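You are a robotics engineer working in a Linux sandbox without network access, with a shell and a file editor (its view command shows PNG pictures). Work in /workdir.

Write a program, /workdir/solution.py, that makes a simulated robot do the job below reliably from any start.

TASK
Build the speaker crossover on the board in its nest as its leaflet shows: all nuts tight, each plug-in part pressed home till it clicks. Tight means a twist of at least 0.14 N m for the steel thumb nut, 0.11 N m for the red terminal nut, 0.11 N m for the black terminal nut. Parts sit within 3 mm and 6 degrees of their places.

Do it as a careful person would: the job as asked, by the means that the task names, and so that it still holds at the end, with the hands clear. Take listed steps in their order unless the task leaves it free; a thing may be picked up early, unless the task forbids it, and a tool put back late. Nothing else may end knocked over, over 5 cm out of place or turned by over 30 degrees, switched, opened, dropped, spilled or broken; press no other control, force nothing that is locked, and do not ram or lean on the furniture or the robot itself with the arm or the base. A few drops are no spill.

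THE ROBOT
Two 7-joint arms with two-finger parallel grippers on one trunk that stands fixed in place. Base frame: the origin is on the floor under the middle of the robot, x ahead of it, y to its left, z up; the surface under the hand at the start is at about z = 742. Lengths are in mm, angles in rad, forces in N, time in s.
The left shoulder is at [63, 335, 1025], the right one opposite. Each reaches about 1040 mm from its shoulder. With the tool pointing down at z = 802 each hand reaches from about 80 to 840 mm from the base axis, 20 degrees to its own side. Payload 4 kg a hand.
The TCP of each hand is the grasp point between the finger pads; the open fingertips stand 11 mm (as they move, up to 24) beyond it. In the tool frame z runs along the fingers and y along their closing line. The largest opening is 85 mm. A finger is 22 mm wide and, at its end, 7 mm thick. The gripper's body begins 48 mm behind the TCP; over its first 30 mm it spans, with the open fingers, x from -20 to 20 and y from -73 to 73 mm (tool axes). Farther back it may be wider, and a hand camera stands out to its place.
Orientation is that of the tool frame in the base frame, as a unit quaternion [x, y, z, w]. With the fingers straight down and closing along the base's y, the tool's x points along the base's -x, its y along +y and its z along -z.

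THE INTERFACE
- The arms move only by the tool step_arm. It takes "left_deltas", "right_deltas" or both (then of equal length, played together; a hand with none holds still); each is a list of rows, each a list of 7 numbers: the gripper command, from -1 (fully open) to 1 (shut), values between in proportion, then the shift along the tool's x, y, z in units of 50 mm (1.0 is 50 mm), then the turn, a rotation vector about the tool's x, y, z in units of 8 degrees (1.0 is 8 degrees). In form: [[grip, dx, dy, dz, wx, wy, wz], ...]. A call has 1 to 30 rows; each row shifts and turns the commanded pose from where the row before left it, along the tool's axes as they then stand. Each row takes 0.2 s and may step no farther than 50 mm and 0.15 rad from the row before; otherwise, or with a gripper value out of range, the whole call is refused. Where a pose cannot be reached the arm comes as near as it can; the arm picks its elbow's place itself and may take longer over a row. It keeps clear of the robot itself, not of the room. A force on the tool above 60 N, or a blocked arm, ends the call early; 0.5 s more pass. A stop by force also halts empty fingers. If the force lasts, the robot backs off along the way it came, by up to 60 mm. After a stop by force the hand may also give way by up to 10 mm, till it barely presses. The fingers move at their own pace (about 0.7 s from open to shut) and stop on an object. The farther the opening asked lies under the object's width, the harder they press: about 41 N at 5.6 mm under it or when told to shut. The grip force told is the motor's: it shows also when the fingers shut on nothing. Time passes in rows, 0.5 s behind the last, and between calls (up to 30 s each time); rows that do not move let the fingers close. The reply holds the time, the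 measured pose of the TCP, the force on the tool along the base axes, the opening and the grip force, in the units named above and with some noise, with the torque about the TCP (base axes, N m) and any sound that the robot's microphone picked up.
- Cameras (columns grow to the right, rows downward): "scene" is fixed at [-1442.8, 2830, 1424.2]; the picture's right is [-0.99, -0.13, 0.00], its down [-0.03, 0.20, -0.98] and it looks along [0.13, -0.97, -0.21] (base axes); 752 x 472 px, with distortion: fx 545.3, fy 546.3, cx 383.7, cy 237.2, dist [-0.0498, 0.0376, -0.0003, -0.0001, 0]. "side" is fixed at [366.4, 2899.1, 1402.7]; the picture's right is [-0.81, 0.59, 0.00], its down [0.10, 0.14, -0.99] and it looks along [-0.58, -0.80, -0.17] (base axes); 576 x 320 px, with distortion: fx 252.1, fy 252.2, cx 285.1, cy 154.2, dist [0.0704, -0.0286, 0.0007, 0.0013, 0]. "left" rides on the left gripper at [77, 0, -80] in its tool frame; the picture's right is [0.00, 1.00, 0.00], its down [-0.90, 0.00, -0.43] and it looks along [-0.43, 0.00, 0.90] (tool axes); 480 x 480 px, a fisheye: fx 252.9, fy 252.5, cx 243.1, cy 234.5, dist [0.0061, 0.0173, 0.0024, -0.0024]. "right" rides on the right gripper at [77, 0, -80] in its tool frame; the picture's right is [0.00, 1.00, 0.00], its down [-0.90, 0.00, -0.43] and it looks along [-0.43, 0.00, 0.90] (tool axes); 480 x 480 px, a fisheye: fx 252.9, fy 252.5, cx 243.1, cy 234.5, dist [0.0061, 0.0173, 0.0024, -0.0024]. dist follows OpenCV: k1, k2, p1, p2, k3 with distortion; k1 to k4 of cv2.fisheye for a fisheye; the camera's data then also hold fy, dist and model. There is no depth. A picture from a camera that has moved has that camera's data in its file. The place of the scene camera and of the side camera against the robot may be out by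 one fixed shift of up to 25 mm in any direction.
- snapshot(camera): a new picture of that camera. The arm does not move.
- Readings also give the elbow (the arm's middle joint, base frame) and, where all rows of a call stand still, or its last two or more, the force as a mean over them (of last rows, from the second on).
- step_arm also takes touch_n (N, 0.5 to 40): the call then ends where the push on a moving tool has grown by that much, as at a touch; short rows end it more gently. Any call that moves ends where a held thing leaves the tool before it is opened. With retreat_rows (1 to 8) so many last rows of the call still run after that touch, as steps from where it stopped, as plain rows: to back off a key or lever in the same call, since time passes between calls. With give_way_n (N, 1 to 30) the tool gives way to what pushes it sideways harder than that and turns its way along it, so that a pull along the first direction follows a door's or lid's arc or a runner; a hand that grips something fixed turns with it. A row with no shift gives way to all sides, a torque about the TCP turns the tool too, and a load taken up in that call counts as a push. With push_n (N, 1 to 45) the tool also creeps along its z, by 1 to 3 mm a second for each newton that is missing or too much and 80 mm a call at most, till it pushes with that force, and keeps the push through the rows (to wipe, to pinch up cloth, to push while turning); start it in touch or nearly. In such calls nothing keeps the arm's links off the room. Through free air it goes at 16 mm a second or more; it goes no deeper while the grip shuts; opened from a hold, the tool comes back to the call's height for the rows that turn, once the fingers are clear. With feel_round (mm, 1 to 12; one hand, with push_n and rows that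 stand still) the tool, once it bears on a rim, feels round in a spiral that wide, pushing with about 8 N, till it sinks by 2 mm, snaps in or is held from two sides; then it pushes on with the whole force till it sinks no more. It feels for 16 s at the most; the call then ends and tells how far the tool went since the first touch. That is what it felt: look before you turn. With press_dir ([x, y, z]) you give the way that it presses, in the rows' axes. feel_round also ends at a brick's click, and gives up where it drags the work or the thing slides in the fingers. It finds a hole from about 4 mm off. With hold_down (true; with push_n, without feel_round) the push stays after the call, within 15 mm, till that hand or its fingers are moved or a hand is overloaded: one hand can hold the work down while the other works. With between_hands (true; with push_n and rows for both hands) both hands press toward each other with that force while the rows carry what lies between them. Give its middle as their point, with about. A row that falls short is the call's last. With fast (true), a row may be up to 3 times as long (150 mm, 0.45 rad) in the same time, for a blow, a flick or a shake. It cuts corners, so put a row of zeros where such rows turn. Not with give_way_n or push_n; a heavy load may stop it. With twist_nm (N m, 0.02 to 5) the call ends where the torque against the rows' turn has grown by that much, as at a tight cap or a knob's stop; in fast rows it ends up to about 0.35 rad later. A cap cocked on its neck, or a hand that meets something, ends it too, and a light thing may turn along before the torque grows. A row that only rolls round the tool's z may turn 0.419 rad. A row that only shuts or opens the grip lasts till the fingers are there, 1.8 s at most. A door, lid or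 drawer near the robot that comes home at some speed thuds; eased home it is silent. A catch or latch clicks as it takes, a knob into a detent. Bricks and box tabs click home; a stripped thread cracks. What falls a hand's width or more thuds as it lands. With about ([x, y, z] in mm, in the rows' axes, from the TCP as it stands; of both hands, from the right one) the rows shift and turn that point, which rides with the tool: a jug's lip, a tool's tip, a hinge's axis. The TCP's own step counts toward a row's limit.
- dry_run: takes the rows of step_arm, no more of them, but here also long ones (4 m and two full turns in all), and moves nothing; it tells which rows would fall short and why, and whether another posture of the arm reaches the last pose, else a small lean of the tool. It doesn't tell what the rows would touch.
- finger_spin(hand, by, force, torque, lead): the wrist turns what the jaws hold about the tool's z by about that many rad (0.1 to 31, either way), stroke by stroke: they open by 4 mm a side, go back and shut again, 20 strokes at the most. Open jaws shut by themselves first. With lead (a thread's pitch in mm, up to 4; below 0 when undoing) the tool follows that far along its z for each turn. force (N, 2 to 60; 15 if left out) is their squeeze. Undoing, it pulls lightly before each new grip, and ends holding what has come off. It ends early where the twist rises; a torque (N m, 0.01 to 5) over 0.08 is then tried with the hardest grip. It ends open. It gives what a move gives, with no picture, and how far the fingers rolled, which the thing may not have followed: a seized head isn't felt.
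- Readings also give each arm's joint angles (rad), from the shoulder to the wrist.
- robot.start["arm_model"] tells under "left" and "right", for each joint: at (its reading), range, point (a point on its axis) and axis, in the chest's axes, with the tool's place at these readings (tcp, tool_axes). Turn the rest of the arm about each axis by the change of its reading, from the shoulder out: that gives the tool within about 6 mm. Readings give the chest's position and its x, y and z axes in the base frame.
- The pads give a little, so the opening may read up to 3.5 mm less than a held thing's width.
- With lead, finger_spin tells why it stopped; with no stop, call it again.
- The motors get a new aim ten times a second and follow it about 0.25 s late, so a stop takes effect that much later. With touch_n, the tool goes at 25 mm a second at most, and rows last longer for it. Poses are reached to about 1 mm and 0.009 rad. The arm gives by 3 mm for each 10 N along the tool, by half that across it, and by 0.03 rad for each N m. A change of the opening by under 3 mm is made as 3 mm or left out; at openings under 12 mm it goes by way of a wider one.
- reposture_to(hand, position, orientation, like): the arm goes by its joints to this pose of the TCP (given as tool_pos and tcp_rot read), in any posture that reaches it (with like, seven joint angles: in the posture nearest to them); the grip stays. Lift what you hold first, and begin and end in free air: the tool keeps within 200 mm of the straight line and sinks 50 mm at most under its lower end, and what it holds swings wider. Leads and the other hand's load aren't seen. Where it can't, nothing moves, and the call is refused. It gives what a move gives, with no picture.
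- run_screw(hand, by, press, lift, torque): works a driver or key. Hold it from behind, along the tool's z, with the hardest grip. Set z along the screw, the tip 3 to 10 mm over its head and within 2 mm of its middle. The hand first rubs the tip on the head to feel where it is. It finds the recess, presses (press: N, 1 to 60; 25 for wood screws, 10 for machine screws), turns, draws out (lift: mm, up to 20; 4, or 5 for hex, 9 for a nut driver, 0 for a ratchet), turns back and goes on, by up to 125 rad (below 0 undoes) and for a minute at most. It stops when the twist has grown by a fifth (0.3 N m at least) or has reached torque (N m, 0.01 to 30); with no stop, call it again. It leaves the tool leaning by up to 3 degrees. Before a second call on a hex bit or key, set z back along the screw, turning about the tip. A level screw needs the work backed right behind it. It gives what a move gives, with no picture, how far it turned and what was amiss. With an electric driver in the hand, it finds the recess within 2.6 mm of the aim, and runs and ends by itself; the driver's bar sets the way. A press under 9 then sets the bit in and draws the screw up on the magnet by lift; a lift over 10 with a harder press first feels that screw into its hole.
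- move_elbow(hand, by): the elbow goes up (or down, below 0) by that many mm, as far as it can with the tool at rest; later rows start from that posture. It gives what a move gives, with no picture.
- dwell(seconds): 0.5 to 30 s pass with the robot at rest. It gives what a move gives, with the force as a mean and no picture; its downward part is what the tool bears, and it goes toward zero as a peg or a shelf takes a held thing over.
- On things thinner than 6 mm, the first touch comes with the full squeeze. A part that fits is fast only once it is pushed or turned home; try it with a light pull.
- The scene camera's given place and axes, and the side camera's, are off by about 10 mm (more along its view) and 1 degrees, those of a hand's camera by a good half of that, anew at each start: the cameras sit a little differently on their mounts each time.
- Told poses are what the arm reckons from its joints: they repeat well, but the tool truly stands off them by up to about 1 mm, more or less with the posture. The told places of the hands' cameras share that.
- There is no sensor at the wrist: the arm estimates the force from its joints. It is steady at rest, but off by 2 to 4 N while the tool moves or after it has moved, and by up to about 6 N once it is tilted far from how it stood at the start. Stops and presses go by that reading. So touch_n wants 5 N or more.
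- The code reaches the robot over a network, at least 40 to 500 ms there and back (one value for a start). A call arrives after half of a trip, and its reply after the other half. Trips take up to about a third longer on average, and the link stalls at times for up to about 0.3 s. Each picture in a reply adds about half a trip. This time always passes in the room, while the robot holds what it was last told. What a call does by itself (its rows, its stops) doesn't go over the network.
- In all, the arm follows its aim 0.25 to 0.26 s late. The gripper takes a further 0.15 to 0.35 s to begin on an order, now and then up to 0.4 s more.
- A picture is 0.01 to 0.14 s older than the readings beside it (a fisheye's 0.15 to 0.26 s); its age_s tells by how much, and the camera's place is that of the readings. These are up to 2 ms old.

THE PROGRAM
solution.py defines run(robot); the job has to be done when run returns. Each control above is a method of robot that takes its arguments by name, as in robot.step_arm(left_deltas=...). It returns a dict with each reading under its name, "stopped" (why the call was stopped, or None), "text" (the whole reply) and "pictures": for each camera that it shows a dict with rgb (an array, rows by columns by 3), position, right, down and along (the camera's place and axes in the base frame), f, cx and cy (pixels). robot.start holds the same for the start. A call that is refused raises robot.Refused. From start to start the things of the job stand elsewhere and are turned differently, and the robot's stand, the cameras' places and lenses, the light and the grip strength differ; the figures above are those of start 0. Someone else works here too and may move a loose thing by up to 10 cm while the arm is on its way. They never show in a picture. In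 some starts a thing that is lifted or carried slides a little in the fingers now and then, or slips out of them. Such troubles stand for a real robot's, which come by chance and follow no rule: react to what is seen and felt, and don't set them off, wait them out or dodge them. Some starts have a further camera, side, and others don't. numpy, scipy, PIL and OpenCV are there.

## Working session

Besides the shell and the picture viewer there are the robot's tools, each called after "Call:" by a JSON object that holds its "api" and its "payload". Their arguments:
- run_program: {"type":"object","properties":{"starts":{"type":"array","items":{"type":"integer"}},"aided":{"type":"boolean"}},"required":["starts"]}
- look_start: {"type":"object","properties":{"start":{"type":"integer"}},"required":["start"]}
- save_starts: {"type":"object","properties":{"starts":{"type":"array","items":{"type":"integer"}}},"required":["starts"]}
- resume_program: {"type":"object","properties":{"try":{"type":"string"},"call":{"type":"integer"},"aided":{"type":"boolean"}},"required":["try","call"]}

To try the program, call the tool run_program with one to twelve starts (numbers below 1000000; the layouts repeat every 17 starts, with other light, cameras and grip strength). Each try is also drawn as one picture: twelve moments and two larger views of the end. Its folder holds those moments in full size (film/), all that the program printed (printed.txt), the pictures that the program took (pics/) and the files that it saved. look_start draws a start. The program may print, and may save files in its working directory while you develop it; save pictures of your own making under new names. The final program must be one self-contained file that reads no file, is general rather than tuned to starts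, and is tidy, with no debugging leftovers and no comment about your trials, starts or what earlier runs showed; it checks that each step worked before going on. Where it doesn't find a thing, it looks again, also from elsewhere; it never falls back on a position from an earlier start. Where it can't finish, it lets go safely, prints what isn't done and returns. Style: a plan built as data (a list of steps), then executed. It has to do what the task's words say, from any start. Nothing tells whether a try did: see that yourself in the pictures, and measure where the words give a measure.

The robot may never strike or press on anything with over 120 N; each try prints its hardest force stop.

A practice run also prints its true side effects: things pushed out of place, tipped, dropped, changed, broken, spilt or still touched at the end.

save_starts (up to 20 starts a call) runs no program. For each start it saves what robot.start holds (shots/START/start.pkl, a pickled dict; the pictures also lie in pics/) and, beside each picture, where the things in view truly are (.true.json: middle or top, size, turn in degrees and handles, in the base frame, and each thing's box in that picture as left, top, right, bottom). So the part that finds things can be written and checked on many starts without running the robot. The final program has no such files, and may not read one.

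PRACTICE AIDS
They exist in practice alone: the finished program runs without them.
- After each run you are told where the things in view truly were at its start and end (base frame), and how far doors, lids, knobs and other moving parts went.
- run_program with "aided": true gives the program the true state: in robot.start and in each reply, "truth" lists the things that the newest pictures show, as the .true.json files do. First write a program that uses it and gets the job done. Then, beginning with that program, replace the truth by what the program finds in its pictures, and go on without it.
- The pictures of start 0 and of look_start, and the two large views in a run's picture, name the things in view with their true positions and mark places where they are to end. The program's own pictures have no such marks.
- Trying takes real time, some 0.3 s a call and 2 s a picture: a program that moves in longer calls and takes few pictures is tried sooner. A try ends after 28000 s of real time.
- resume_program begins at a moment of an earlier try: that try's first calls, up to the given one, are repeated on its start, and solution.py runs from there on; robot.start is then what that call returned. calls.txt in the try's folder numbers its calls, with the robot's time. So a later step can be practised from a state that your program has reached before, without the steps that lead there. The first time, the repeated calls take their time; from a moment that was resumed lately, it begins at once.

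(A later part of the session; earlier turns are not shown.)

```bash
cd /workdir; cat src/10_head.py src/30_parts.py
```

```text
"""Builds the speaker crossover with the right hand, guided by that hand's camera.

Lengths are in mm, angles in degrees (joints in rad), forces in N. A frame is a 4 x 4 matrix.
"""
import functools
import itertools
from dataclasses import dataclass

import cv2
import numpy as np
from scipy import ndimage
from scipy.optimize import least_squares
from scipy.spatial.transform import Rotation


# ------------------------------------------------------------------ the kit


@dataclass(frozen=True)
class Kind:
    """A kind of part. Its frame is at its middle, with z up when it is mounted."""

    name: str
    size: tuple
    colour: tuple
    grip_depth: float      # how far below its top the fingertips reach when it is mounted
    bore: float = 0.0
    foot: float = 0.0      # height of the narrow foot under a nut's knurled body
    other_colour: tuple = None

    @property
    def round(self):
        return self.bore > 0

    @property
    def half(self):
        return np.array(self.size) / 2


COPPER, GLEAM = (165, 85, 35), (255, 255, 255)
RED_NUT = Kind("red terminal nut", (20, 20, 18), (170, 63, 49), 8, 6.6, 4.5)
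BLACK_NUT = Kind("black terminal nut", (20, 20, 18), (54, 51, 44), 8, 6.6, 4.5)
THUMB_NUT = Kind("steel thumb nut", (22, 22, 14), (183, 171, 153), 9, 6.6, 3.5, other_colour=GLEAM)
LARGE_COIL = Kind("large coil", (56, 56, 26), (70, 64, 58), 17, 8.0, other_colour=COPPER)
MEDIUM_COIL = Kind("medium coil", (44, 44, 22), (70, 64, 58), 14, 8.0, other_colour=COPPER)
SMALL_COIL = Kind("small coil", (34, 34, 18), (70, 64, 58), 11, 8.0, other_colour=COPPER)
DISC = Kind("clamp disc", (27, 27, 8), (239, 227, 206), 6, 7.4, other_colour=GLEAM)
RED_CAP = Kind("red capacitor", (40, 22, 30), (200, 78, 61), 21)
YELLOW_CAP = Kind("yellow capacitor", (32, 18, 26), (201, 161, 41), 17)
BLUE_CAP = Kind("blue capacitor", (25, 14, 22), (82, 131, 172), 13)
RESISTOR = Kind("white resistor", (18, 12, 34), (208, 194, 166), 23)
FUSE = Kind("pink fuse", (20, 10, 20), (215, 108, 128), 12)
LOW_PLUG = Kind("green LOW plug", (24, 16, 20), (78, 150, 75), 12)
HIGH_PLUG = Kind("orange HIGH plug", (20, 14, 20), (225, 125, 45), 12)


@dataclass(frozen=True)
class Step:
    """One part of the leaflet: how it goes on, and where, in the board's frame."""

    action: str
    kind: Kind
    x: float
    y: float
    seat: float = 0.0      # height of the part's underside when it is home
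    entry: float = 5.0     # height of the stud's tip or the socket's rim
    twist: float = 0.0     # least twist of a tight nut, N m


PLAN = [
    Step("screw", BLACK_NUT, -64, 72, seat=12, entry=22, twist=0.11),
    Step("screw", RED_NUT, -64, 112, seat=12, entry=22, twist=0.11),
    Step("slide", LARGE_COIL, 46, 85, entry=46),
    Step("slide", MEDIUM_COIL, 46, 0, entry=42),
    Step("slide", SMALL_COIL, 46, -80, entry=38),
    Step("slide", DISC, 46, 85, seat=26, entry=46),
    Step("slide", DISC, 46, 0, seat=22, entry=42),
    Step("slide", DISC, 46, -80, seat=18, entry=38),
    Step("screw", THUMB_NUT, 46, 85, seat=34, entry=46, twist=0.14),
    Step("screw", THUMB_NUT, 46, 0, seat=30, entry=42, twist=0.14),
    Step("screw", THUMB_NUT, 46, -80, seat=26, entry=38, twist=0.14),
    Step("plug", BLUE_CAP, -16, -92),
    Step("plug", BLUE_CAP, -16, -34),
    Step("plug", YELLOW_CAP, -16, 28),
    Step("plug", RED_CAP, -16, 92),
    Step("plug", HIGH_PLUG, -64, -106),
    Step("plug", LOW_PLUG, -64, -69),
    Step("plug", FUSE, -64, -32),
    Step("plug", RESISTOR, -64, 2),
    Step("plug", RESISTOR, -64, 35),
]
SOCKETS = [step for step in PLAN if step.action == "plug"]
KINDS = list(dict.fromkeys(step.kind for step in PLAN))

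# The board's frame is at the middle of its top face, with x away from the robot.
BOARD_HALF = (85, 130)
BOARD_COLOUR, MAT_COLOUR, BENCH_COLOUR = (215, 165, 90), (92, 107, 120), (160, 125, 84)
RINGS = [(46, 85, 29.6), (46, 0, 23.7), (46, -80, 18.7)]
TRACKS = [(7.9, -76, 81), (-40.15, -102, 104)]
EDGE_ROUNDING = 0.2
THREAD_PITCH, FOOT_RADIUS = 1.0, 6.5
SOCKET_WALL, SOCKET_PLAY, SOCKET_HEIGHT, SOCKET_CHAMFER = 3.35, 0.4, 4.8, 3.0
MAT_EDGE, MAT_HALF_WIDTH = -120, 367
MAT_LEVEL, BENCH_LEVEL = -18.0, -20.0
BOARD_TOP = 742 - MAT_LEVEL


class Trouble(Exception):
    """A step did not work out."""


# ------------------------------------------------------------------ geometry

UP = np.array([0, 0, 1.0])


def frame(position=(0, 0, 0), axes=None):
    result = np.eye(4)
    result[:3, 3] = position
    if axes is not None:
        result[:3, :3] = axes
    return result


def turn(vector):
    return Rotation.from_rotvec(np.array(vector, float), degrees=True).as_matrix()


def nudge(six):
    """The frame of a small shift and a turn about its own origin."""
    return frame(six[:3], turn(six[3:]))


def moved(thing, six):
    """A frame shifted along, and turned in place about, its parent's axes."""
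    return frame(thing[:3, 3] + six[:3], turn(six[3:]) @ thing[:3, :3])


def apply(transform, points):
    return np.asarray(points, float) @ transform[:3, :3].T + transform[:3, 3]


def inverse(transform):
    return frame(-transform[:3, 3] @ transform[:3, :3], transform[:3, :3].T)


def unit(vectors):
    return vectors / (np.linalg.norm(vectors, axis=-1, keepdims=True) + 1e-12)


def heading(vector):
    return np.degrees(np.arctan2(vector[1], vector[0]))


def angle_between(a, b):
    return np.degrees(np.arccos(np.clip(unit(np.asarray(a, float)) @ unit(np.asarray(b, float)), -1, 1)))


def lifted(thing, height):
    return frame(thing[:3, 3] + height * UP, thing[:3, :3])


def six_between(start, end):
    """The shift and turn that lead from one frame to the other, in the first one's axes."""
    change = inverse(start) @ end
    return np.r_[change[:3, 3], Rotation.from_matrix(change[:3, :3]).as_rotvec(degrees=True)]


def frames_between(start, end, stride):
    """Evenly spaced frames from just after `start` to `end`."""
    change = six_between(start, end)
    count = int(max(np.linalg.norm(change[:3]) / stride, np.linalg.norm(change[3:]) / 7.5)) + 1
    return [start @ nudge(change * (index + 1) / count) for index in range(count)]


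def nearest_axes(columns):
    left, _, right = np.linalg.svd(np.array(columns, float).T)
    return left @ right


def squared(axes, direction):
    """The axes turned just enough for the nearest of them to lie along the direction."""
    nearest = axes[:, abs(direction @ axes).argmax()]
    across = np.cross(nearest * np.sign(nearest @ direction), direction)
    return turn(unit(across) * np.degrees(np.arcsin(np.linalg.norm(across)))) @ axes


@dataclass
class Solid:
    """A box, or a cylinder about its frame's z."""

    frame: np.ndarray
    half: np.ndarray
    round: bool = False

    @staticmethod
    def spanning(one, other, round=False):
        one, other = np.array(one, float), np.array(other, float)
        return Solid(frame((one + other) / 2), abs(other - one) / 2, round)

    def within(self, parent):
        return Solid(parent @ self.frame, self.half, self.round)

    def grown(self, margin):
        return Solid(self.frame, self.half + margin, self.round)

    def gaps(self, points):
        """How far each point is from the solid; below zero inside it."""
        local = abs(apply(inverse(self.frame), points))
        if self.round:
            local[..., :2] = np.hypot(local[..., :1], local[..., 1:2]) * (1, 0)
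        excess = local - self.half
        return np.linalg.norm(np.maximum(excess, 0), axis=-1) + np.minimum(excess.max(-1), 0)

    def hides(self, eye, points):
        """For each point, whether the solid's box stands between it and the eye."""
        local = inverse(self.frame)
        start = apply(local, eye)
        way = apply(local, points) - start + 1e-9
        first, second = (-self.half - start) / way, (self.half - start) / way
        enter, leave = np.minimum(first, second).max(-1), np.maximum(first, second).min(-1)
        return (enter < leave) & (enter < 1) & (leave > 0)

    def skin(self, spacing):
        """Points all over the surface."""
        ticks = [np.linspace(-half, half, int(2 * half / spacing) + 2) for half in self.half]
        grid = np.stack(np.meshgrid(*ticks), -1).reshape(-1, 3)
        grid = grid[(abs(grid) > self.half - 1e-6).any(1)]
        if self.round:
            grid[:, :2] = unit(grid[:, :2]) * abs(grid[:, :2]).max(1, keepdims=True)
        return apply(self.frame, grid)


@dataclass(eq=False)
class Part:
    kind: Kind
    frame: np.ndarray

    @property
    def solid(self):
        return Solid(self.frame, self.kind.half, self.kind.round)

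    def levelled(self, tipping=np.eye(3)):
        """The axes with which the part would rest on a level surface, after being tipped."""
        axes = tipping @ self.frame[:3, :3]
        if self.kind.round and abs(axes[2, 2]) < 0.9:
            axes = axes @ turn(UP * ((heading(axes[2]) + 45) % 90 - 45))
        return squared(axes, UP)

    def reach(self, direction):
        """How far the part reaches from its middle in a direction."""
        x, y, z = abs(direction @ self.frame[:3, :3]) * self.kind.half
        return (np.hypot(x, y) if self.kind.round else x + y) + z

    def skin(self, spacing):
        """Points all over the surface, a nut's foot being narrower than its body."""
        points = Solid(np.eye(4), self.kind.half, self.kind.round).skin(spacing)
        points[points[:, 2] < self.kind.foot - self.kind.half[2] - 0.1, :2] *= FOOT_RADIUS / self.kind.half[0]
        return apply(self.frame, points)

    @property
    def turns_to_go(self):
        """How many quarter turns it takes to set the part upright."""
        top = abs(self.frame[2, 2]) if self.kind.round and not self.kind.foot else self.frame[2, 2]
        return round(np.degrees(np.arccos(np.clip(top, -1, 1))) / 90)


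# ------------------------------------------------------------------ the hand's shape

CAMERA_MOUNT = frame((77, 0, -80), [[0, -0.90283, -0.43], [1, 0, 0], [0, -0.43, 0.90283]])
FULL_OPENING = 85.0
FINGER_HALF_WIDTH = 11.0
PALM = Solid.spanning((-30, -25, -100), (30, 25, -57))
HAND_BODY = [Solid.spanning((-38, -38, -140), (38, 38, -68), round=True),
             Solid.spanning((-46, -46, -200), (46, 46, -125), round=True),
             Solid.spanning((-58, -19, -125), (-30, 19, -85)),
             Solid.spanning((68, -13, -135), (100, 13, -80)),
             Solid.spanning((40, -45, -185), (80, 45, -135))]


def hand_axes(yaw, tilt=0.0):
    """At yaw 0 the camera is on the robot's side of the fingers; a positive tilt raises it."""
    return Rotation.from_euler("ZY", [yaw, tilt], degrees=True).as_matrix() @ np.diag([-1.0, 1, -1])


def fingertip(opening):
    """How far the fingertips stand beyond the TCP; they swing on links."""
    return np.sqrt(57.15 ** 2 - (opening / 2 - 6) ** 2) - 32.8


def fingers(opening):
    """The pads, their backs and the links, in the tool's frame."""
    gap, tip = opening / 2, fingertip(opening)
    # Half the width, the inner and outer y, and how far behind the fingertip each box begins and ends.
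    boxes = [(11, gap, gap + 7.5, 0, 38), (8, gap + 7, gap + 14.5, 6, 40), (20, gap, gap + 19, 37, 48),
             (18, 0.8 * gap, gap + 33, 44, 58), (20, 0.3 * gap, min(gap + 48, 75), 58, 72),
             (20, 0, max(gap + 33, 64), 72, 120)]
    return [Solid.spanning((-half, side * inner, tip - begin), (half, side * outer, tip - end))
            for half, inner, outer, begin, end in boxes for side in (-1, 1)] + [PALM]


@functools.cache
def hand_points(opening):
    """Points all over the hand, each with the room that it needs round it."""
    solids = fingers(opening)
    groups = [(solids[:4], 7, 0), (solids[4:8], 10, 3), (solids[8:] + HAND_BODY, 16, 7)]
    skins = [(solid.skin(spacing), room) for group, spacing, room in groups for solid in group]
    return np.vstack([skin for skin, _ in skins]), np.concatenate([np.full(len(skin), room) for skin, room in skins])


# ------------------------------------------------------------------ seeing the leaflet

LEAFLET = Solid.spanning((0, -210, 0), (12, 210, 260))


def leaflet_frame(board, x, y, yaw):
    return board @ frame((x, y, MAT_LEVEL), turn((0, 0, yaw)) @ turn((0, 30, 0)))


def find_leaflet(views, board):
    """The leaning leaflet, found by the white margin along its foot and sides."""
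    foot = np.linspace((0, -100, 0), (0, 100, 0), 12)
    sides = np.vstack([np.linspace((0, y, 8), (0, y, 60), 6) for y in (-210, 210)])

    def whitest(choices, edge, inward):
        probes = np.array([apply(leaflet_frame(board, *choice), [edge + 3 * inward, edge - 3 * inward]) for choice in choices])
        contrast = sum(-np.diff(view.colours(probes).min(-1), axis=1)[:, 0].clip(-60, 60) * view.shows(probes).all(1)
                       for view in views)
        return choices[contrast.sum(1).argmax()]

    x, _, yaw = whitest(list(itertools.product(range(110, 300, 2), [0], range(-10, 11))), foot, UP)
    slope = np.tan(np.radians(yaw))
    x, y, yaw = whitest([(x - slope * y, y, yaw) for y in range(-200, 201, 2)], sides, -unit(sides * (0, 1, 0)))
    return LEAFLET.within(leaflet_frame(board, x, y, yaw))


# ------------------------------------------------------------------ seeing the parts

UPRIGHT, ON_ITS_BACK, ON_ITS_END = np.eye(3), turn((90, 0, 0)), turn((0, 90, 0))


def stances(kind):
    """The ways in which a part can rest; the first is the one it comes in."""
    return [UPRIGHT, ON_ITS_BACK] if kind.round else [ON_ITS_BACK, UPRIGHT, ON_ITS_END]


def box_edges(kind, eye):
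    """The edges of a plug-in part that face an eye given in the part's frame."""
    for one, other in itertools.combinations(np.vstack([np.eye(3), -np.eye(3)]), 2):
        along, middle = 1 - abs(one) - abs(other), (one + other) * (kind.half - EDGE_ROUNDING)
        if one @ other == 0 and max((eye - middle) @ one, (eye - middle) @ other) > 0:
            yield middle + np.linspace(-0.7, 0.7, 6)[:, None] * along * kind.half, along, ANY_EDGE


def round_edges(kind, eye):
    """The same for a nut, coil or disc."""
    radius, _, top = kind.half
    body = Solid.spanning((-radius, -radius, kind.foot - top), kind.half)
    rims = [(top, radius, 28), (kind.foot - top, radius, 28)] + [(-top, FOOT_RADIUS, 18)] * (kind.foot > 0)
    for height, rim, count in rims:
        points, outward, along = circle(height * UP, rim, count)
        shows = (((eye - points) * outward).sum(1) > 0) | (height * (eye[2] - height) > 0)
        shows &= (rim == radius) | ~body.hides(eye, points)
        yield points[shows], along[shows], ANY_EDGE
    if abs(eye[2]) > top:
        yield *circle(np.sign(eye[2]) * top * UP, kind.bore / 2, 10)[::2], ANY_EDGE
    if np.hypot(*eye[:2]) > 4 * radius:
        for side in (-1, 1):
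            limb = turn(UP * side * np.degrees(np.arccos(radius / np.hypot(*eye[:2])))) @ unit(eye * (1, 1, 0))
            yield limb * radius + np.linspace(kind.foot - 0.7 * top, 0.7 * top, 4)[:, None] * UP, UP, ANY_EDGE


def part_edges(view, part):
    edges = round_edges if part.kind.round else box_edges
    return Outline.join(list(edges(part.kind, apply(inverse(part.frame), view.eye))))


def part_outline(view, part, solids=()):
    """The edges of a part that a picture shows."""
    outline = part_edges(view, part)
    return outline.only(view.shows(apply(part.frame, outline.points), solids))


def nearest_views(views, part, solids, count):
    """The closest of the views that show a part."""
    showing = [view for view in views if view.shows(part.solid.skin(100), solids).mean() > 0.7]
    return sorted(showing, key=lambda view: np.linalg.norm(view.eye - part.frame[:3, 3]))[:count]


def fit_part(views, part, solids, spread, reaches):
    """The part moved onto its edges in the pictures, and the share of its edges that they bear out."""
    outlines = [part_outline(view, part, solids) for view in views]
    change, support = fit_outlines(views, outlines, lambda view, six: inverse(view.camera) @ moved(part.frame, six),
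                                   spread, reaches)
    return Part(part.kind, moved(part.frame, change)), support


def fit_resting(views, part, bench, solids, reaches):
    """The same for a part at rest: it is kept level if it lies flat on the bench."""
    if level := bench.settled(part):
        return fit_part(views, level, solids, (3, 3, 0.1, 0, 0, 5), reaches)
    return fit_part(views, part, solids, (3, 3, 0.5, 2, 2, 5), reaches)


def edge_field(views, corner, size, solids):
    """The edges on a rectangle, a point for each mm, as complex numbers of twice their direction."""
    coarse = 8
    grid = apply(corner, plane_grid((3.5, 3.5), size, coarse, 0))
    fine = tuple(coarse * count for count in grid.shape[1::-1])
    total, weights = 0, 1e-12
    for view in views:
        shows = cv2.erode(view.shows(grid, solids).astype(np.float32), np.ones((3, 3)))
        weight = cv2.resize(shows * (300 / np.linalg.norm(grid - view.eye, axis=-1).astype(np.float32)) ** 6, fine)
        image = np.sqrt(view.sample(cv2.resize(view.project(grid).astype(np.float32), fine)) + 4)
        down, across = (cv2.Sobel(image, cv2.CV_32F, *order, scale=1 / 8) for order in ((0, 1), (1, 0)))
        tensor = ((down + 1j * across) ** 2).sum(-1)
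        total = total + weight * tensor / (cv2.dilate(abs(tensor), np.ones((5, 5))) + 0.04)
        weights = weights + weight
    return total / weights


def top_outline(kind, axes):
    """The rim of a resting part's top, as a pattern to lay on an edge field."""
    if kind.round and axes[2, 2] > 0.9:
        points, outward, _ = map(np.vstack, zip(circle(0, kind.half[0], 90), circle(0, kind.bore / 2, 20)))
    else:
        sides = [(side * axis, other * (kind.half @ abs(other @ axes)))
                 for axis, other in itertools.permutations([unit(a) for a in axes.T if abs(a[2]) < 0.1]) for side in (1, -1)]
        points = np.vstack([out * (kind.half @ abs(out @ axes)) + np.linspace(-0.85, 0.85, 25)[:, None] * along
                            for out, along in sides])
        outward = np.repeat([out for out, _ in sides], 25, 0)
    reach = int(np.linalg.norm(points, axis=1).max()) + 2
    pattern = np.zeros((2 * reach + 1, 2 * reach + 1), np.complex64)
    np.add.at(pattern, tuple(np.rint(points[:, :2] + reach).astype(int).T), (outward[:, 0] + 1j * outward[:, 1]) ** 2)
    return pattern / len(points)


def likely_places(field, corner, kind, stance):
    """The parts whose tops fit an edge field best, each with how well."""
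    best, best_yaw = np.full(field.shape, -1, np.float32), np.zeros(field.shape, np.int16)
    real, imaginary = field.real.copy(), field.imag.copy()
    for yaw in [0] if kind.round and stance is UPRIGHT else range(0, 180, 10):
        pattern = top_outline(kind, turn((0, 0, yaw)) @ stance)
        score = cv2.filter2D(real, -1, pattern.real.copy()) + cv2.filter2D(imaginary, -1, pattern.imag.copy())
        best_yaw[score > best] = yaw
        best = np.maximum(best, score)
    peaks = np.argwhere((best == cv2.dilate(best, np.ones((15, 15)))) & (best > 0.2))
    depth = abs(stance[2]) @ kind.half
    for row, column in sorted(peaks, key=lambda peak: -best[tuple(peak)])[:30]:
        axes = turn((0, 0, best_yaw[row, column])) @ stance
        yield Part(kind, corner @ frame((row, column, -depth), axes)), best[row, column]


@functools.lru_cache(32)
def white_balance(view, bench):
    """The gains that give the mat and the bench their usual colours in a picture."""
    points = plane_grid((-360, -440), (160, 340), 20, MAT_LEVEL).reshape(-1, 3)
    usual = np.where(on_mat(points)[:, None], MAT_COLOUR, BENCH_COLOUR)
    points = apply(bench.board, points)
    shows = view.shows(points, [NEST.within(bench.board).grown(10)])
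    return np.median((usual / (view.colours(points) + 1))[shows], 0) if shows.any() else np.ones(3)


def colour_misfit(views, part, bench):
    """How far the part's top is from its kind's colour, allowing for shade and glare."""
    points = part.solid.grown(-2).skin(4)
    points = points[points[:, 2] > points[:, 2].max() - 2] + 2 * UP
    seen = np.array([np.median(view.colours(points)[shows], 0) * white_balance(view, bench)
                     for view in views if (shows := view.shows(points)).mean() > 0.5])
    if not len(seen):
        return np.inf
    shade, glare = (values.reshape(-1, 1) for values in np.meshgrid(np.arange(0.5, 1.5, 0.05), np.arange(0, 200, 6)))
    gaps = np.sqrt(seen[seen.sum(1).argmin()]) - np.sqrt(np.minimum(shade * part.kind.colour + glare, 270))
    return np.sqrt(((gaps / 0.5) ** 2).sum(1, keepdims=True) + ((shade - 1) / 0.25) ** 2 + glare / 25).min()


def print_misfit(view, part, solids):
    """How badly the ink on a part's faces agrees with its labels: one on the top, one high on each broad side."""
    u, v = np.meshgrid(*[np.linspace(-0.8, 0.8, 17)] * 2)
    side_label = (abs(u) < 0.65) * (np.exp(-((v - 0.47) / 0.18) ** 2) + 0.3 * (abs(v + 0.2) < 0.25))
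    top_label = (abs(u) < 0.7) * np.exp(-(v / 0.35) ** 2)
    x, y, z = np.eye(3)
    faces = [(y, x, z, side_label), (-y, x, z, side_label), (z, x, y, top_label)]
    trend = np.stack([1 + 0 * u, u, v], -1).reshape(-1, 3)
    misfit = 0.0
    for normal, across, upward, label in faces:
        points = apply(part.frame, (normal + u[..., None] * across + v[..., None] * upward) * part.kind.half)
        sight = view.eye - points[8, 8]
        facing = unit(sight) @ part.frame[:3, :3] @ normal
        if facing > 0.3 and view.shows(points, solids).all():
            ink = np.log(view.colours(points).sum(-1) + 20).ravel() * (1 if part.kind is RED_CAP else -1)
            label = label.ravel() - trend @ np.linalg.lstsq(trend, label.ravel(), rcond=None)[0]
            contrast = np.clip(ink @ label / (label @ label), -0.3, 0.3)
            misfit += (0.04 - contrast) * facing * (150 / np.linalg.norm(sight)) ** 2
    return misfit


def read_print(views, part, solids):
    """The part with its top end where its print shows it to be."""
    length, _, height = part.kind.size
    angles = [0] if part.kind.round else range(0, 360, 90 if abs(length - height) < 5 else 180)
    choices = [Part(part.kind, part.frame @ nudge((0, 0, 0, 0, angle, 0))) for angle in angles]
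    return min(choices, key=lambda choice: sum(print_misfit(view, choice, solids) for view in views))


def find_parts(views, wanted, bench, low, high, any_stance):
    """Finds parts of the wanted kinds between two corners given in the board's frame."""
    screens = [bench.leaflet.grown(8), NEST.within(bench.board)]
    taken = screens + [part.solid for part in bench.loose]
    candidates = []
    resting = [(abs(stance[2]) @ kind.size, kind, stance) for kind in dict.fromkeys(wanted)
               for stance in stances(kind)[:None if any_stance else 1]]
    for height, group in itertools.groupby(sorted(resting, key=lambda one: one[0]), lambda one: round(one[0])):
        corner = bench.board @ frame((*low, (MAT_LEVEL + BENCH_LEVEL) / 2 + height))
        field = edge_field(views, corner, np.subtract(high, low), screens)
        for _, kind, stance in group:
            for part, score in likely_places(field, corner, kind, stance):
                near = nearest_views(views, part, screens, 4)
                if not near or min(solid.gaps(part.frame[:3, 3]) for solid in taken) < 2:
                    continue
                if (misfit := colour_misfit(near, part, bench)) < 3.5:
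                    part, support = fit_resting(near, part, bench, screens, (3, 2))
                    candidates.append((score + support - 0.06 * misfit ** 2, part, near))
                    part.stats = (score, support, misfit)  #dev
    missing, found = list(wanted), []
    for merit, part, near in sorted(candidates, key=lambda candidate: -candidate[0]):
        if merit > 0.75 and part.kind in missing and all(other.solid.gaps(part.frame[:3, 3]) > 2 for other in found):
            missing.remove(part.kind)
            found.append(read_print(near, part, screens))
            found[-1].stats = (merit, *part.stats)  #dev
    find_parts.candidates = [(merit, part) for merit, part, _ in candidates]  #dev
    return found
```

```bash
cd /workdir; cat src/55_bench.py
```

```text
# ------------------------------------------------------------------ the workplace


NEST = Solid.spanning((-99, -144, -60), (99, 144, 5))
BENCH_TOP = Solid.spanning((-375, -463, -60), (400, 1500, BENCH_LEVEL))
MAT = Solid.spanning((MAT_EDGE, -MAT_HALF_WIDTH, -60), (400, 1500, MAT_LEVEL))
GREY_MAT = Solid.spanning((MAT_EDGE - 5, MAT_HALF_WIDTH - 5, -60), (400, 1500, MAT_LEVEL + 5))
# What stands round the nest, in the board's frame, with some room to spare.
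FURNITURE = [BENCH_TOP, MAT,
             Solid.spanning((-99, -144, -60), (99, 144, 2)),
             *(Solid.spanning((99 * x, 144 * y, 0), (66 * x, 111 * y, 5)) for x in (-1, 1) for y in (-1, 1)),
             *(Solid(frame((step.x, step.y, 0)), np.r_[step.kind.half[[1, 0]] + SOCKET_WALL + 1, 5.5]) for step in SOCKETS),
             Solid.spanning((-1500, -900, -760), (900, -457, 1500)),
             Solid.spanning((370, -900, -760), (900, 1500, 1500)),
             Solid.spanning((-1500, -900, -760), (-505, -60, 1500)),
             Solid.spanning((-130, 420, -60), (115, 1500, 0)),
             Solid.spanning((-150, 528, -60), (115, 1500, 70)),
             Solid.spanning((210, 533, -60), (400, 1500, 260))]
ROBOT_STAND = Solid.spanning((-200, -450, 0), (160, 450, 880))
HOVER = 80.0        # of the empty fingers over the board
CARRY = 32.0        # of a carried part over the bench
LETTING_GO = 9.0


def on_mat(points):
    """Which points of the board's frame are over the mat."""
    return (points[..., 0] > MAT_EDGE) & (points[..., 1] > -MAT_HALF_WIDTH)


class Bench:
    """What is known of the board, the leaflet and the parts."""

    def __init__(self, board):
        self.board = board
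        self.leaflet = LEAFLET.grown(np.array([0, 150, 0])).within(leaflet_frame(board, 150, 0, 0))
        self.loose = []
        self.suspects = []      # room to keep out of round a part that is yet to be made out
        self.blocked = []       # spots where something was felt to lie
        self.done = []

    def place_of(self, step, bottom):
        """The frame of a step's part, its label facing the robot, with its underside at a height over the board."""
        return self.board @ frame((step.x, step.y, bottom + step.kind.half[2]), turn((0, 0, -90)))

    def level(self, position):
        """The height of the mat or the bare bench at a place."""
        return self.board[2, 3] + np.where(on_mat(apply(inverse(self.board), position)), MAT_LEVEL, BENCH_LEVEL)

    def lies_flat(self, solid):
        return np.ptp(self.level(solid.grown(1).skin(15))) == 0

    def settled(self, part):
        """The part exactly level on the bench, if it is nearly so; else None."""
        axes = part.levelled()
        level = frame((*part.frame[:2, 3], self.level(part.frame[:3, 3]) + abs(axes[2]) @ part.kind.half), axes)
        lean = max(angle_between(*pair) for pair in [*zip(axes.T, part.frame[:3, :3].T)][2 * part.kind.round:])
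        near = abs(level[2, 3] - part.frame[2, 3]) < 3 and lean < 7
        return Part(part.kind, level) if near and self.lies_flat(part.solid) else None

    def unaccounted(self):
        """The kinds of the parts that are neither on the board nor known to lie somewhere."""
        kinds = [step.kind for step in PLAN if step not in self.done]
        for part in self.loose:
            kinds.remove(part.kind)
        return kinds

    def parts(self, but=None):
        """The solids of the parts that are on the board or known to lie about."""
        return ([Part(step.kind, self.place_of(step, step.seat)).solid for step in self.done]
                + [part.solid for part in self.loose if part is not but])

    def things(self, but=None):
        """The same, and the studs and terminal posts."""
        studs = [Solid.spanning((step.x - radius, step.y - radius, 0), (step.x + radius, step.y + radius, top), round=True)
                 for step in PLAN if step.action == "screw"
                 for radius, top in [(3, step.entry)] + [(7, step.seat)] * (step.kind is not THUMB_NUT)]
        return [stud.within(self.board) for stud in studs] + self.parts(but)

    def screens(self, but=None):
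        """What may hide a part."""
        return [BENCH_TOP.within(self.board), NEST.grown(-4).within(self.board), self.leaflet, *self.parts(but)]

    def unrest(self, part):
        """How far a part, were it there, would be sunk into other things or hang in the air."""
        points = part.skin(4)
        sunk = -min(solid.gaps(points).min() for solid in [MAT.within(self.board), *self.screens()])
        return max(sunk - 1, min(solid.gaps(points).min() for solid in self.obstacles()) - 1, 0)

    def obstacles(self, but=None, margin=3):
        return ([solid.within(self.board) for solid in FURNITURE] + [ROBOT_STAND, self.leaflet.grown(2)] + self.suspects
                + [solid.grown(margin) for solid in self.things(but)])

    def hover_over(self, tool):
        return lifted(tool, max(0, self.board[2, 3] + HOVER - apply(tool, (0, 0, 24))[2]))


# ------------------------------------------------------------------ planning moves and grasps


@dataclass
class Hold:
    """How a part sits in the hand."""

    kind: Kind
    frame: np.ndarray
    width: float
    opening: float

    @property
    def solid(self):
        return Solid(self.frame, self.kind.half, self.kind.round)


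@dataclass
class Visit:
    """A frame for the tool, and the frame and joints from which it is reached straight down."""

    tool: np.ndarray
    hover: np.ndarray
    joints: np.ndarray


@dataclass
class Move:
    """A part taken up, and where it is set down again unless it is ready to be mounted."""

    hold: Hold
    take: Visit
    put: Visit = None

    @property
    def taken(self):
        return Part(self.hold.kind, self.take.tool @ self.hold.frame)


def closing_lines(part, slope=0.15):
    """The lines along which jaws can close on a part, if nearly level, with the part's width along each."""
    lines = [(side * axis, width) for axis, width in zip(part.frame[:3, :3].T, part.kind.size) for side in (1, -1)]
    if part.kind.round:
        lines[:4] = [(part.frame[:3, :3] @ outward, part.kind.size[1]) for outward in circle(0, 1, 36)[1]]
    least = min(abs(line[2]) for line, _ in lines)
    return sorted((one for one in lines if abs(one[0][2]) < least + slope), key=lambda one: round(abs(one[0][2]), 1))


def diagonals(part):
    """The same from corner to corner, for a box that can't be reached otherwise."""
    sides = [] if part.kind.round else closing_lines(part)
    corners = [one * length + other * width for (one, length), (other, width) in itertools.combinations(sides, 2)
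               if abs(one @ other) < 0.5]
    return [(unit(corner), np.linalg.norm(corner) - 0.8) for corner in corners]


def grasp(part, axes, width, floors, aside):
    """The tool's frame for a grasp whose fingertips keep their distance from some of the part's faces.

    `floors` holds that distance with the direction, seen from the part's middle, of each such face.
    """
    tip = axes @ (aside, 0, 8)
    for distance, way in floors:
        most = part.reach(way) - distance - FINGER_HALF_WIDTH * abs(way @ axes[:, 0])
        tip -= way * max(0, tip @ way - most)
    return frame(part.frame[:3, 3] + tip - fingertip(width) * axes[:, 2], axes)


def hold_after(part, tool, width, opening):
    """How the part will sit once the jaws have centred it and, unless they meet its corners, squared it."""
    held = inverse(tool) @ part.frame
    axes = held[:3, :3]
    if part.kind.round:
        level = np.array([0, 1.0, 0]) if width == part.kind.size[1] else np.cross((0, 1, 0), tool[2, :3])
        axes = axes @ turn(UP * (heading(level @ axes) - 90))
    axes = squared(axes, np.array([0, 1.0, 0])) if width in part.kind.size else axes
    return Hold(part.kind, frame(held[:3, 3] * (1, 0, 1), axes), width, opening)


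def has_purchase(hold):
    """Whether both pads bear on the part well inside their rims."""
    points = Part(hold.kind, hold.frame).skin(2)
    covered = (abs(points[:, 0]) < FINGER_HALF_WIDTH - 1.5) & (points[:, 2] < fingertip(hold.width) - 3)
    return all((covered & (side * points[:, 1] > (side * points[:, 1]).max() - 0.5)).any() for side in (1, -1))


class Planner:
    """Finds postures, routes and grasps that keep hand and arm clear of everything."""

    def __init__(self, chain, bench):
        self.chain = chain
        self.bench = bench
        self.patience = 0
        self.hub = chain.posture(frame(apply(bench.board, (-90, 40, 200)), hand_axes(180)), 0)

    def posture_is_clear(self, joints, opening, solids, load=None):
        tool, links = self.chain.links(joints)
        return (is_clear(links, LINK_RADIUS, solids) and hand_is_clear(tool, opening, solids)
                and (load is None or is_clear(apply(tool, load.skin(15)), 8, solids)))

    def line_is_clear(self, start, end, opening, solids, load=None):
        count = int(abs(end - start) @ (16, 16, 10, 12, 8, 8, 5)) + 3
        return all(self.posture_is_clear(joints, opening, solids, load)
                   for joints in np.linspace(start, end, count)[1:-1])

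    def hub_for(self, joints):
        return np.r_[self.hub[:6], joints[6]]

    def way_out(self, joints, opening, solids, load=None):
        """Clear postures that lead from this one to the hub, backing out first if need be; or None."""
        tool = self.chain.forward(joints)[0]
        for back in (0, 100, 200):
            way = [joints, self.chain.settle(joints, tool @ frame((0, 0, -back)))]
            if self.chain.comfortable(way[1]):
                way.append(self.hub_for(way[1]))
                if all(self.line_is_clear(*leg, opening, solids, load) for leg in zip(way, way[1:])):
                    return way
        return None

    def route(self, start, end, opening, solids, load=None):
        """The postures to go through on the way from one posture to another, the latter included."""
        if self.line_is_clear(start, end, opening, solids, load):
            return [end]
        out, back = (self.way_out(joints, opening, solids, load) or [joints, self.hub_for(joints)] for joints in (start, end))
        way, stops = out[1:] + back[::-1], [start]
        while way:
            skip = next((index for index in range(len(way) - 1, 0, -1)
                         if self.line_is_clear(stops[-1], way[index], opening, solids, load)), 0)
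            stops.append(way[skip])
            way = way[skip + 1:]
        return stops[1:]

    def in_pieces(self, way):
        """Postures along a way, so close together that the robot has no leeway between them."""
        postures = [way[0]]
        for start, end in zip(way, way[1:]):
            count = int(max(abs(end - start) / (0.12, 0.15, 0.3, 0.25, 0.4, 0.4, 0.7))) + 1
            postures.extend(np.linspace(start, end, count + 1)[1:])
        return postures

    def low_way(self, corners, hold, solids):
        """Postures along a way, bent so that the held part goes straight and no higher than it has to; or None."""
        middle, load = hold.frame[:3, 3], hold.solid.skin(15)
        postures, tools = corners[:1], [self.chain.forward(corners[0])[0]]
        for leg in zip(corners, corners[1:]):
            pieces = self.in_pieces(leg)
            bowed = [self.chain.forward(joints)[0] for joints in pieces]
            places = np.linspace(apply(bowed[0], middle), apply(bowed[-1], middle), len(bowed))
            tools += [frame(place - tool[:3, :3] @ middle, tool[:3, :3]) for tool, place in zip(bowed, places)][1:]
            postures += pieces[1:]

        def passes(path, lift):
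            return all(hand_is_clear(lifted(tool, lift - 8), hold.width, solids)
                       and is_clear(apply(lifted(tool, lift - 8), load), 4, solids) for tool in path)

        paths = [[start, *frames_between(start, end, 15)] for start, end in zip(tools, tools[1:])]
        lifts = [next((lift for lift in range(0, 130, 10) if passes(path, lift)), 130) for path in paths]
        way = [self.chain.settle(joints, lifted(tool, lift))
               for joints, tool, lift in zip(postures, tools, np.maximum([0, *lifts], [*lifts, 0]))]
        legs = list(zip(way, way[1:]))
        if (all(map(self.chain.comfortable, way)) and all(abs(end - start).max() < 0.9 for start, end in legs)
                and all(self.line_is_clear(*leg, hold.width, solids, hold.solid) for leg in legs)):
            return way[lifts[0] == 0:]
        return None

    def carrying(self, start, visit, height, hold):
        """The postures that bring a held part over a visit's frame, to that height at the least."""
        solids = self.bench.obstacles(margin=6)
        goal = lifted(visit.tool, height)
        end = self.chain.settle(visit.joints, goal)
        ways = [[start, end]]
        for shift in ((0, 0, 0), (0, 70, 0), (70, 0, 0), (70, 70, 0)):
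            if (level := self.chain.posture(frame(goal[:3, 3] + shift, hand_axes(180)), 0)) is not None:
                ways.append([start, np.r_[level[:6], start[6]], np.r_[level[:6], end[6]], end])
        for corners in ways:
            if way := self.low_way(corners, hold, solids):
                return way
        note('high way')  #dev
        above = self.chain.settle(start, self.bench.hover_over(self.chain.forward(start)[0]))
        return self.in_pieces([above, *self.route(above, visit.joints, hold.width, solids, hold.solid)])

    def visit(self, tool, openings, solids, hover=None):
        """A clear way to the tool's frame for the jaws at these openings, or None."""
        hover = self.bench.hover_over(tool) if hover is None else hover
        path = frames_between(hover, tool, 12)
        if not all(hand_is_clear(goal, opening, solids) for goal in path[::-1] for opening in openings):
            return None
        for swing in (0, 0.45, -0.45, 0.9, -0.9):
            joints = self.chain.posture(hover, swing)
            below = None if joints is None else self.chain.follow(joints, path)
            if (below and all(is_clear(self.chain.links(one)[1], LINK_RADIUS, solids) for one in (joints, below[-1]))
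                    and self.way_out(joints, max(openings), solids)):
                return Visit(tool, hover, joints)
        return None

    def takes(self, part, choices, solids, spares=(16, LETTING_GO)):
        """The moves that take the part, for choices of (line, width, tilt, floors, aside)."""
        for spare, (line, width, tilt, floors, aside) in itertools.product(spares, choices):
            tool = grasp(part, hand_axes(heading(line) - 90, tilt), width, floors, aside)
            hold = hold_after(part, tool, width, round(2 * part.reach(tool[:3, 1])) + spare)
            if has_purchase(hold) and (visit := self.visit(tool, (hold.opening, width), solids)):
                yield Move(hold, visit)

    def mounting_move(self, part, solids):
        """An upright grasp from which the part can go on the board."""
        kind = part.kind
        if part.turns_to_go or not self.bench.settled(part):
            return None
        choices = [(line, width, 0, [(kind.size[2] - kind.grip_depth, -UP)], 0) for line, width in closing_lines(part)
                   if kind.round or abs(line @ part.frame[:3, 1]) > 0.9]
        return next(self.takes(part, sorted(choices, key=lambda choice: choice[0][1]), solids), None)

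    def free_spots(self, part):
        """Places with room round them, where the arm moves at ease; the best first."""
        places = apply(self.bench.board, plane_grid((-240, -300), (101, 301), 20, 0).reshape(-1, 3))
        places[:, 2] = self.bench.level(places)
        room = np.min([solid.gaps(places + 12 * UP) for solid in self.bench.obstacles(part)[2:]], 0)
        reach = np.linalg.norm((places - self.chain.shoulder)[:, :2], axis=1)
        merit = np.minimum(room, 80) - 0.3 * abs(reach - 480) - 0.08 * np.linalg.norm(places - part.frame[:3, 3], axis=1)
        spots = []
        for index in np.argsort(-merit):
            if (room[index] > part.kind.half.max() + 18 and len(spots) < 8
                    and all(np.linalg.norm(places[index] - spot) > 70 for spot in spots + self.bench.blocked)
                    and self.bench.lies_flat(Solid(frame(places[index]), np.full(3, part.kind.half.max() + 12)))):
                spots.append(places[index])
        return spots

    def puts(self, hold, axes, spots, solids):
        """The ways to set a held part down with its axes like these but for the heading, and how it then lies."""
        height = abs(axes[2]) @ hold.kind.half
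        for spot, yaw in itertools.product(spots, range(0, 360, 20)):
            lying = frame(spot + height * UP, turn((0, 0, yaw)) @ axes)
            if visit := self.visit(lying @ inverse(hold.frame), (hold.opening, hold.width), solids):
                yield visit, Part(hold.kind, lying)

    def turning_moves(self, part, solids):
        """The moves that turn a part a quarter towards upright, with the axes it gets."""
        for tilt, (line, width) in itertools.product((-38, 52, -32, 58, -44, 46), closing_lines(part)):
            tipping = turn(-np.sign(tilt) * 90 * unit(line * (1, 1, 0)))
            if Part(part.kind, frame(axes=part.levelled(tipping))).turns_to_go == part.turns_to_go - 1:
                choice = (line, width, tilt, [(2.5, -UP), (2.5, -UP @ tipping)], 0)
                for move in itertools.islice(self.takes(part, [choice], solids), 1):
                    yield move, move.taken.levelled(tipping)

    def shifting_moves(self, part, solids, tight):
        """The moves that only shift a part; in a tight place also with less room and off its middle."""
        lines = closing_lines(part, 0.5 if tight else 0.15)
        tilts, asides = (0, 15, -15, 28, -28, 40, 52), (0, 4, -4, 8, -8, 12, -12) if tight else (0,)
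        floors = (2.5, 6, 10, 15, 20) if tight or not self.bench.settled(part) else (2.5,)
        for aside, tilt, (line, width) in [*itertools.product(asides, tilts, lines),
                                           *itertools.product([0], tilts, diagonals(part))]:
            choices = [(line, width, tilt, [(floor, -UP)], aside) for floor in floors]
            for move in itertools.islice(self.takes(part, choices, solids, (6,) if tight else (16, LETTING_GO)), 1):
                yield move, move.taken.levelled()

    def first_move(self, part, original, shifts, tight=False):
        """The first of the moves that bring a part into the hand upright, with so many shifts at most."""
        solids = self.bench.obstacles(original)
        if move := self.mounting_move(part, solids):
            return move
        options = [(self.turning_moves(part, solids), shifts)] * (part.turns_to_go > 0)
        options += [(self.shifting_moves(part, self.bench.obstacles(original, 1.5) if tight else solids, tight), shifts - 1)]
        for moves, shifts_left in options[:None if shifts else -1]:
            spots = self.free_spots(original)
            for move, axes in itertools.islice(moves, 4):
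                for put, after in itertools.islice(self.puts(move.hold, axes, spots, solids), 12):
                    self.patience -= 1
                    if self.patience < 0:
                        return None
                    if self.first_move(after, original, shifts_left):
                        return Move(move.hold, move.take, put)
        return None

    def next_move(self, part):
        """The simplest way to begin with a part; or None."""
        for shifts, tight in ((0, False), (1, False), (2, False), (1, True)):
            self.patience = 200
            if move := self.first_move(part, part, shifts, tight):
                return move
        return None

    def setting_down(self, hold, axes):
        """A visit that leaves a held part, with its axes like these, at a free spot; or None."""
        spots = self.free_spots(Part(hold.kind, self.bench.board))
        return next((visit for visit, _ in self.puts(hold, axes, spots, self.bench.obstacles())), None)

    def mounting(self, step, hold):
        """A visit that brings a held part home; or None."""
        place, solids = self.bench.place_of(step, step.seat), self.bench.obstacles(margin=0.5)
        yaw = heading(-(place @ inverse(hold.frame))[:, 0])
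        for spin in np.array([180, 210, 150, 270, 90]) - yaw if step.kind.round else (0, 180):
            tool = place @ nudge((0, 0, 0, 0, 0, spin)) @ inverse(hold.frame)
            if visit := self.visit(tool, (hold.width + LETTING_GO,), solids):
                return visit
        return None

    def vantage(self, point, yaw, tilt, spot):
        """A place for the open hand with a point at that spot of the tool's frame, or as nearly so as can be; or None."""
        solids = self.bench.obstacles()
        for side, back, lean in itertools.product((0, 180, 90, -90), (0, 25, 60), (0, 15, -15)):
            axes = hand_axes(yaw + side, tilt + lean)
            tool = frame(point - axes @ (spot + back * unit(spot - CAMERA_MOUNT[:3, 3])), axes)
            if visit := self.visit(tool, (FULL_OPENING,), solids, hover=tool):
                return visit
        return None
```

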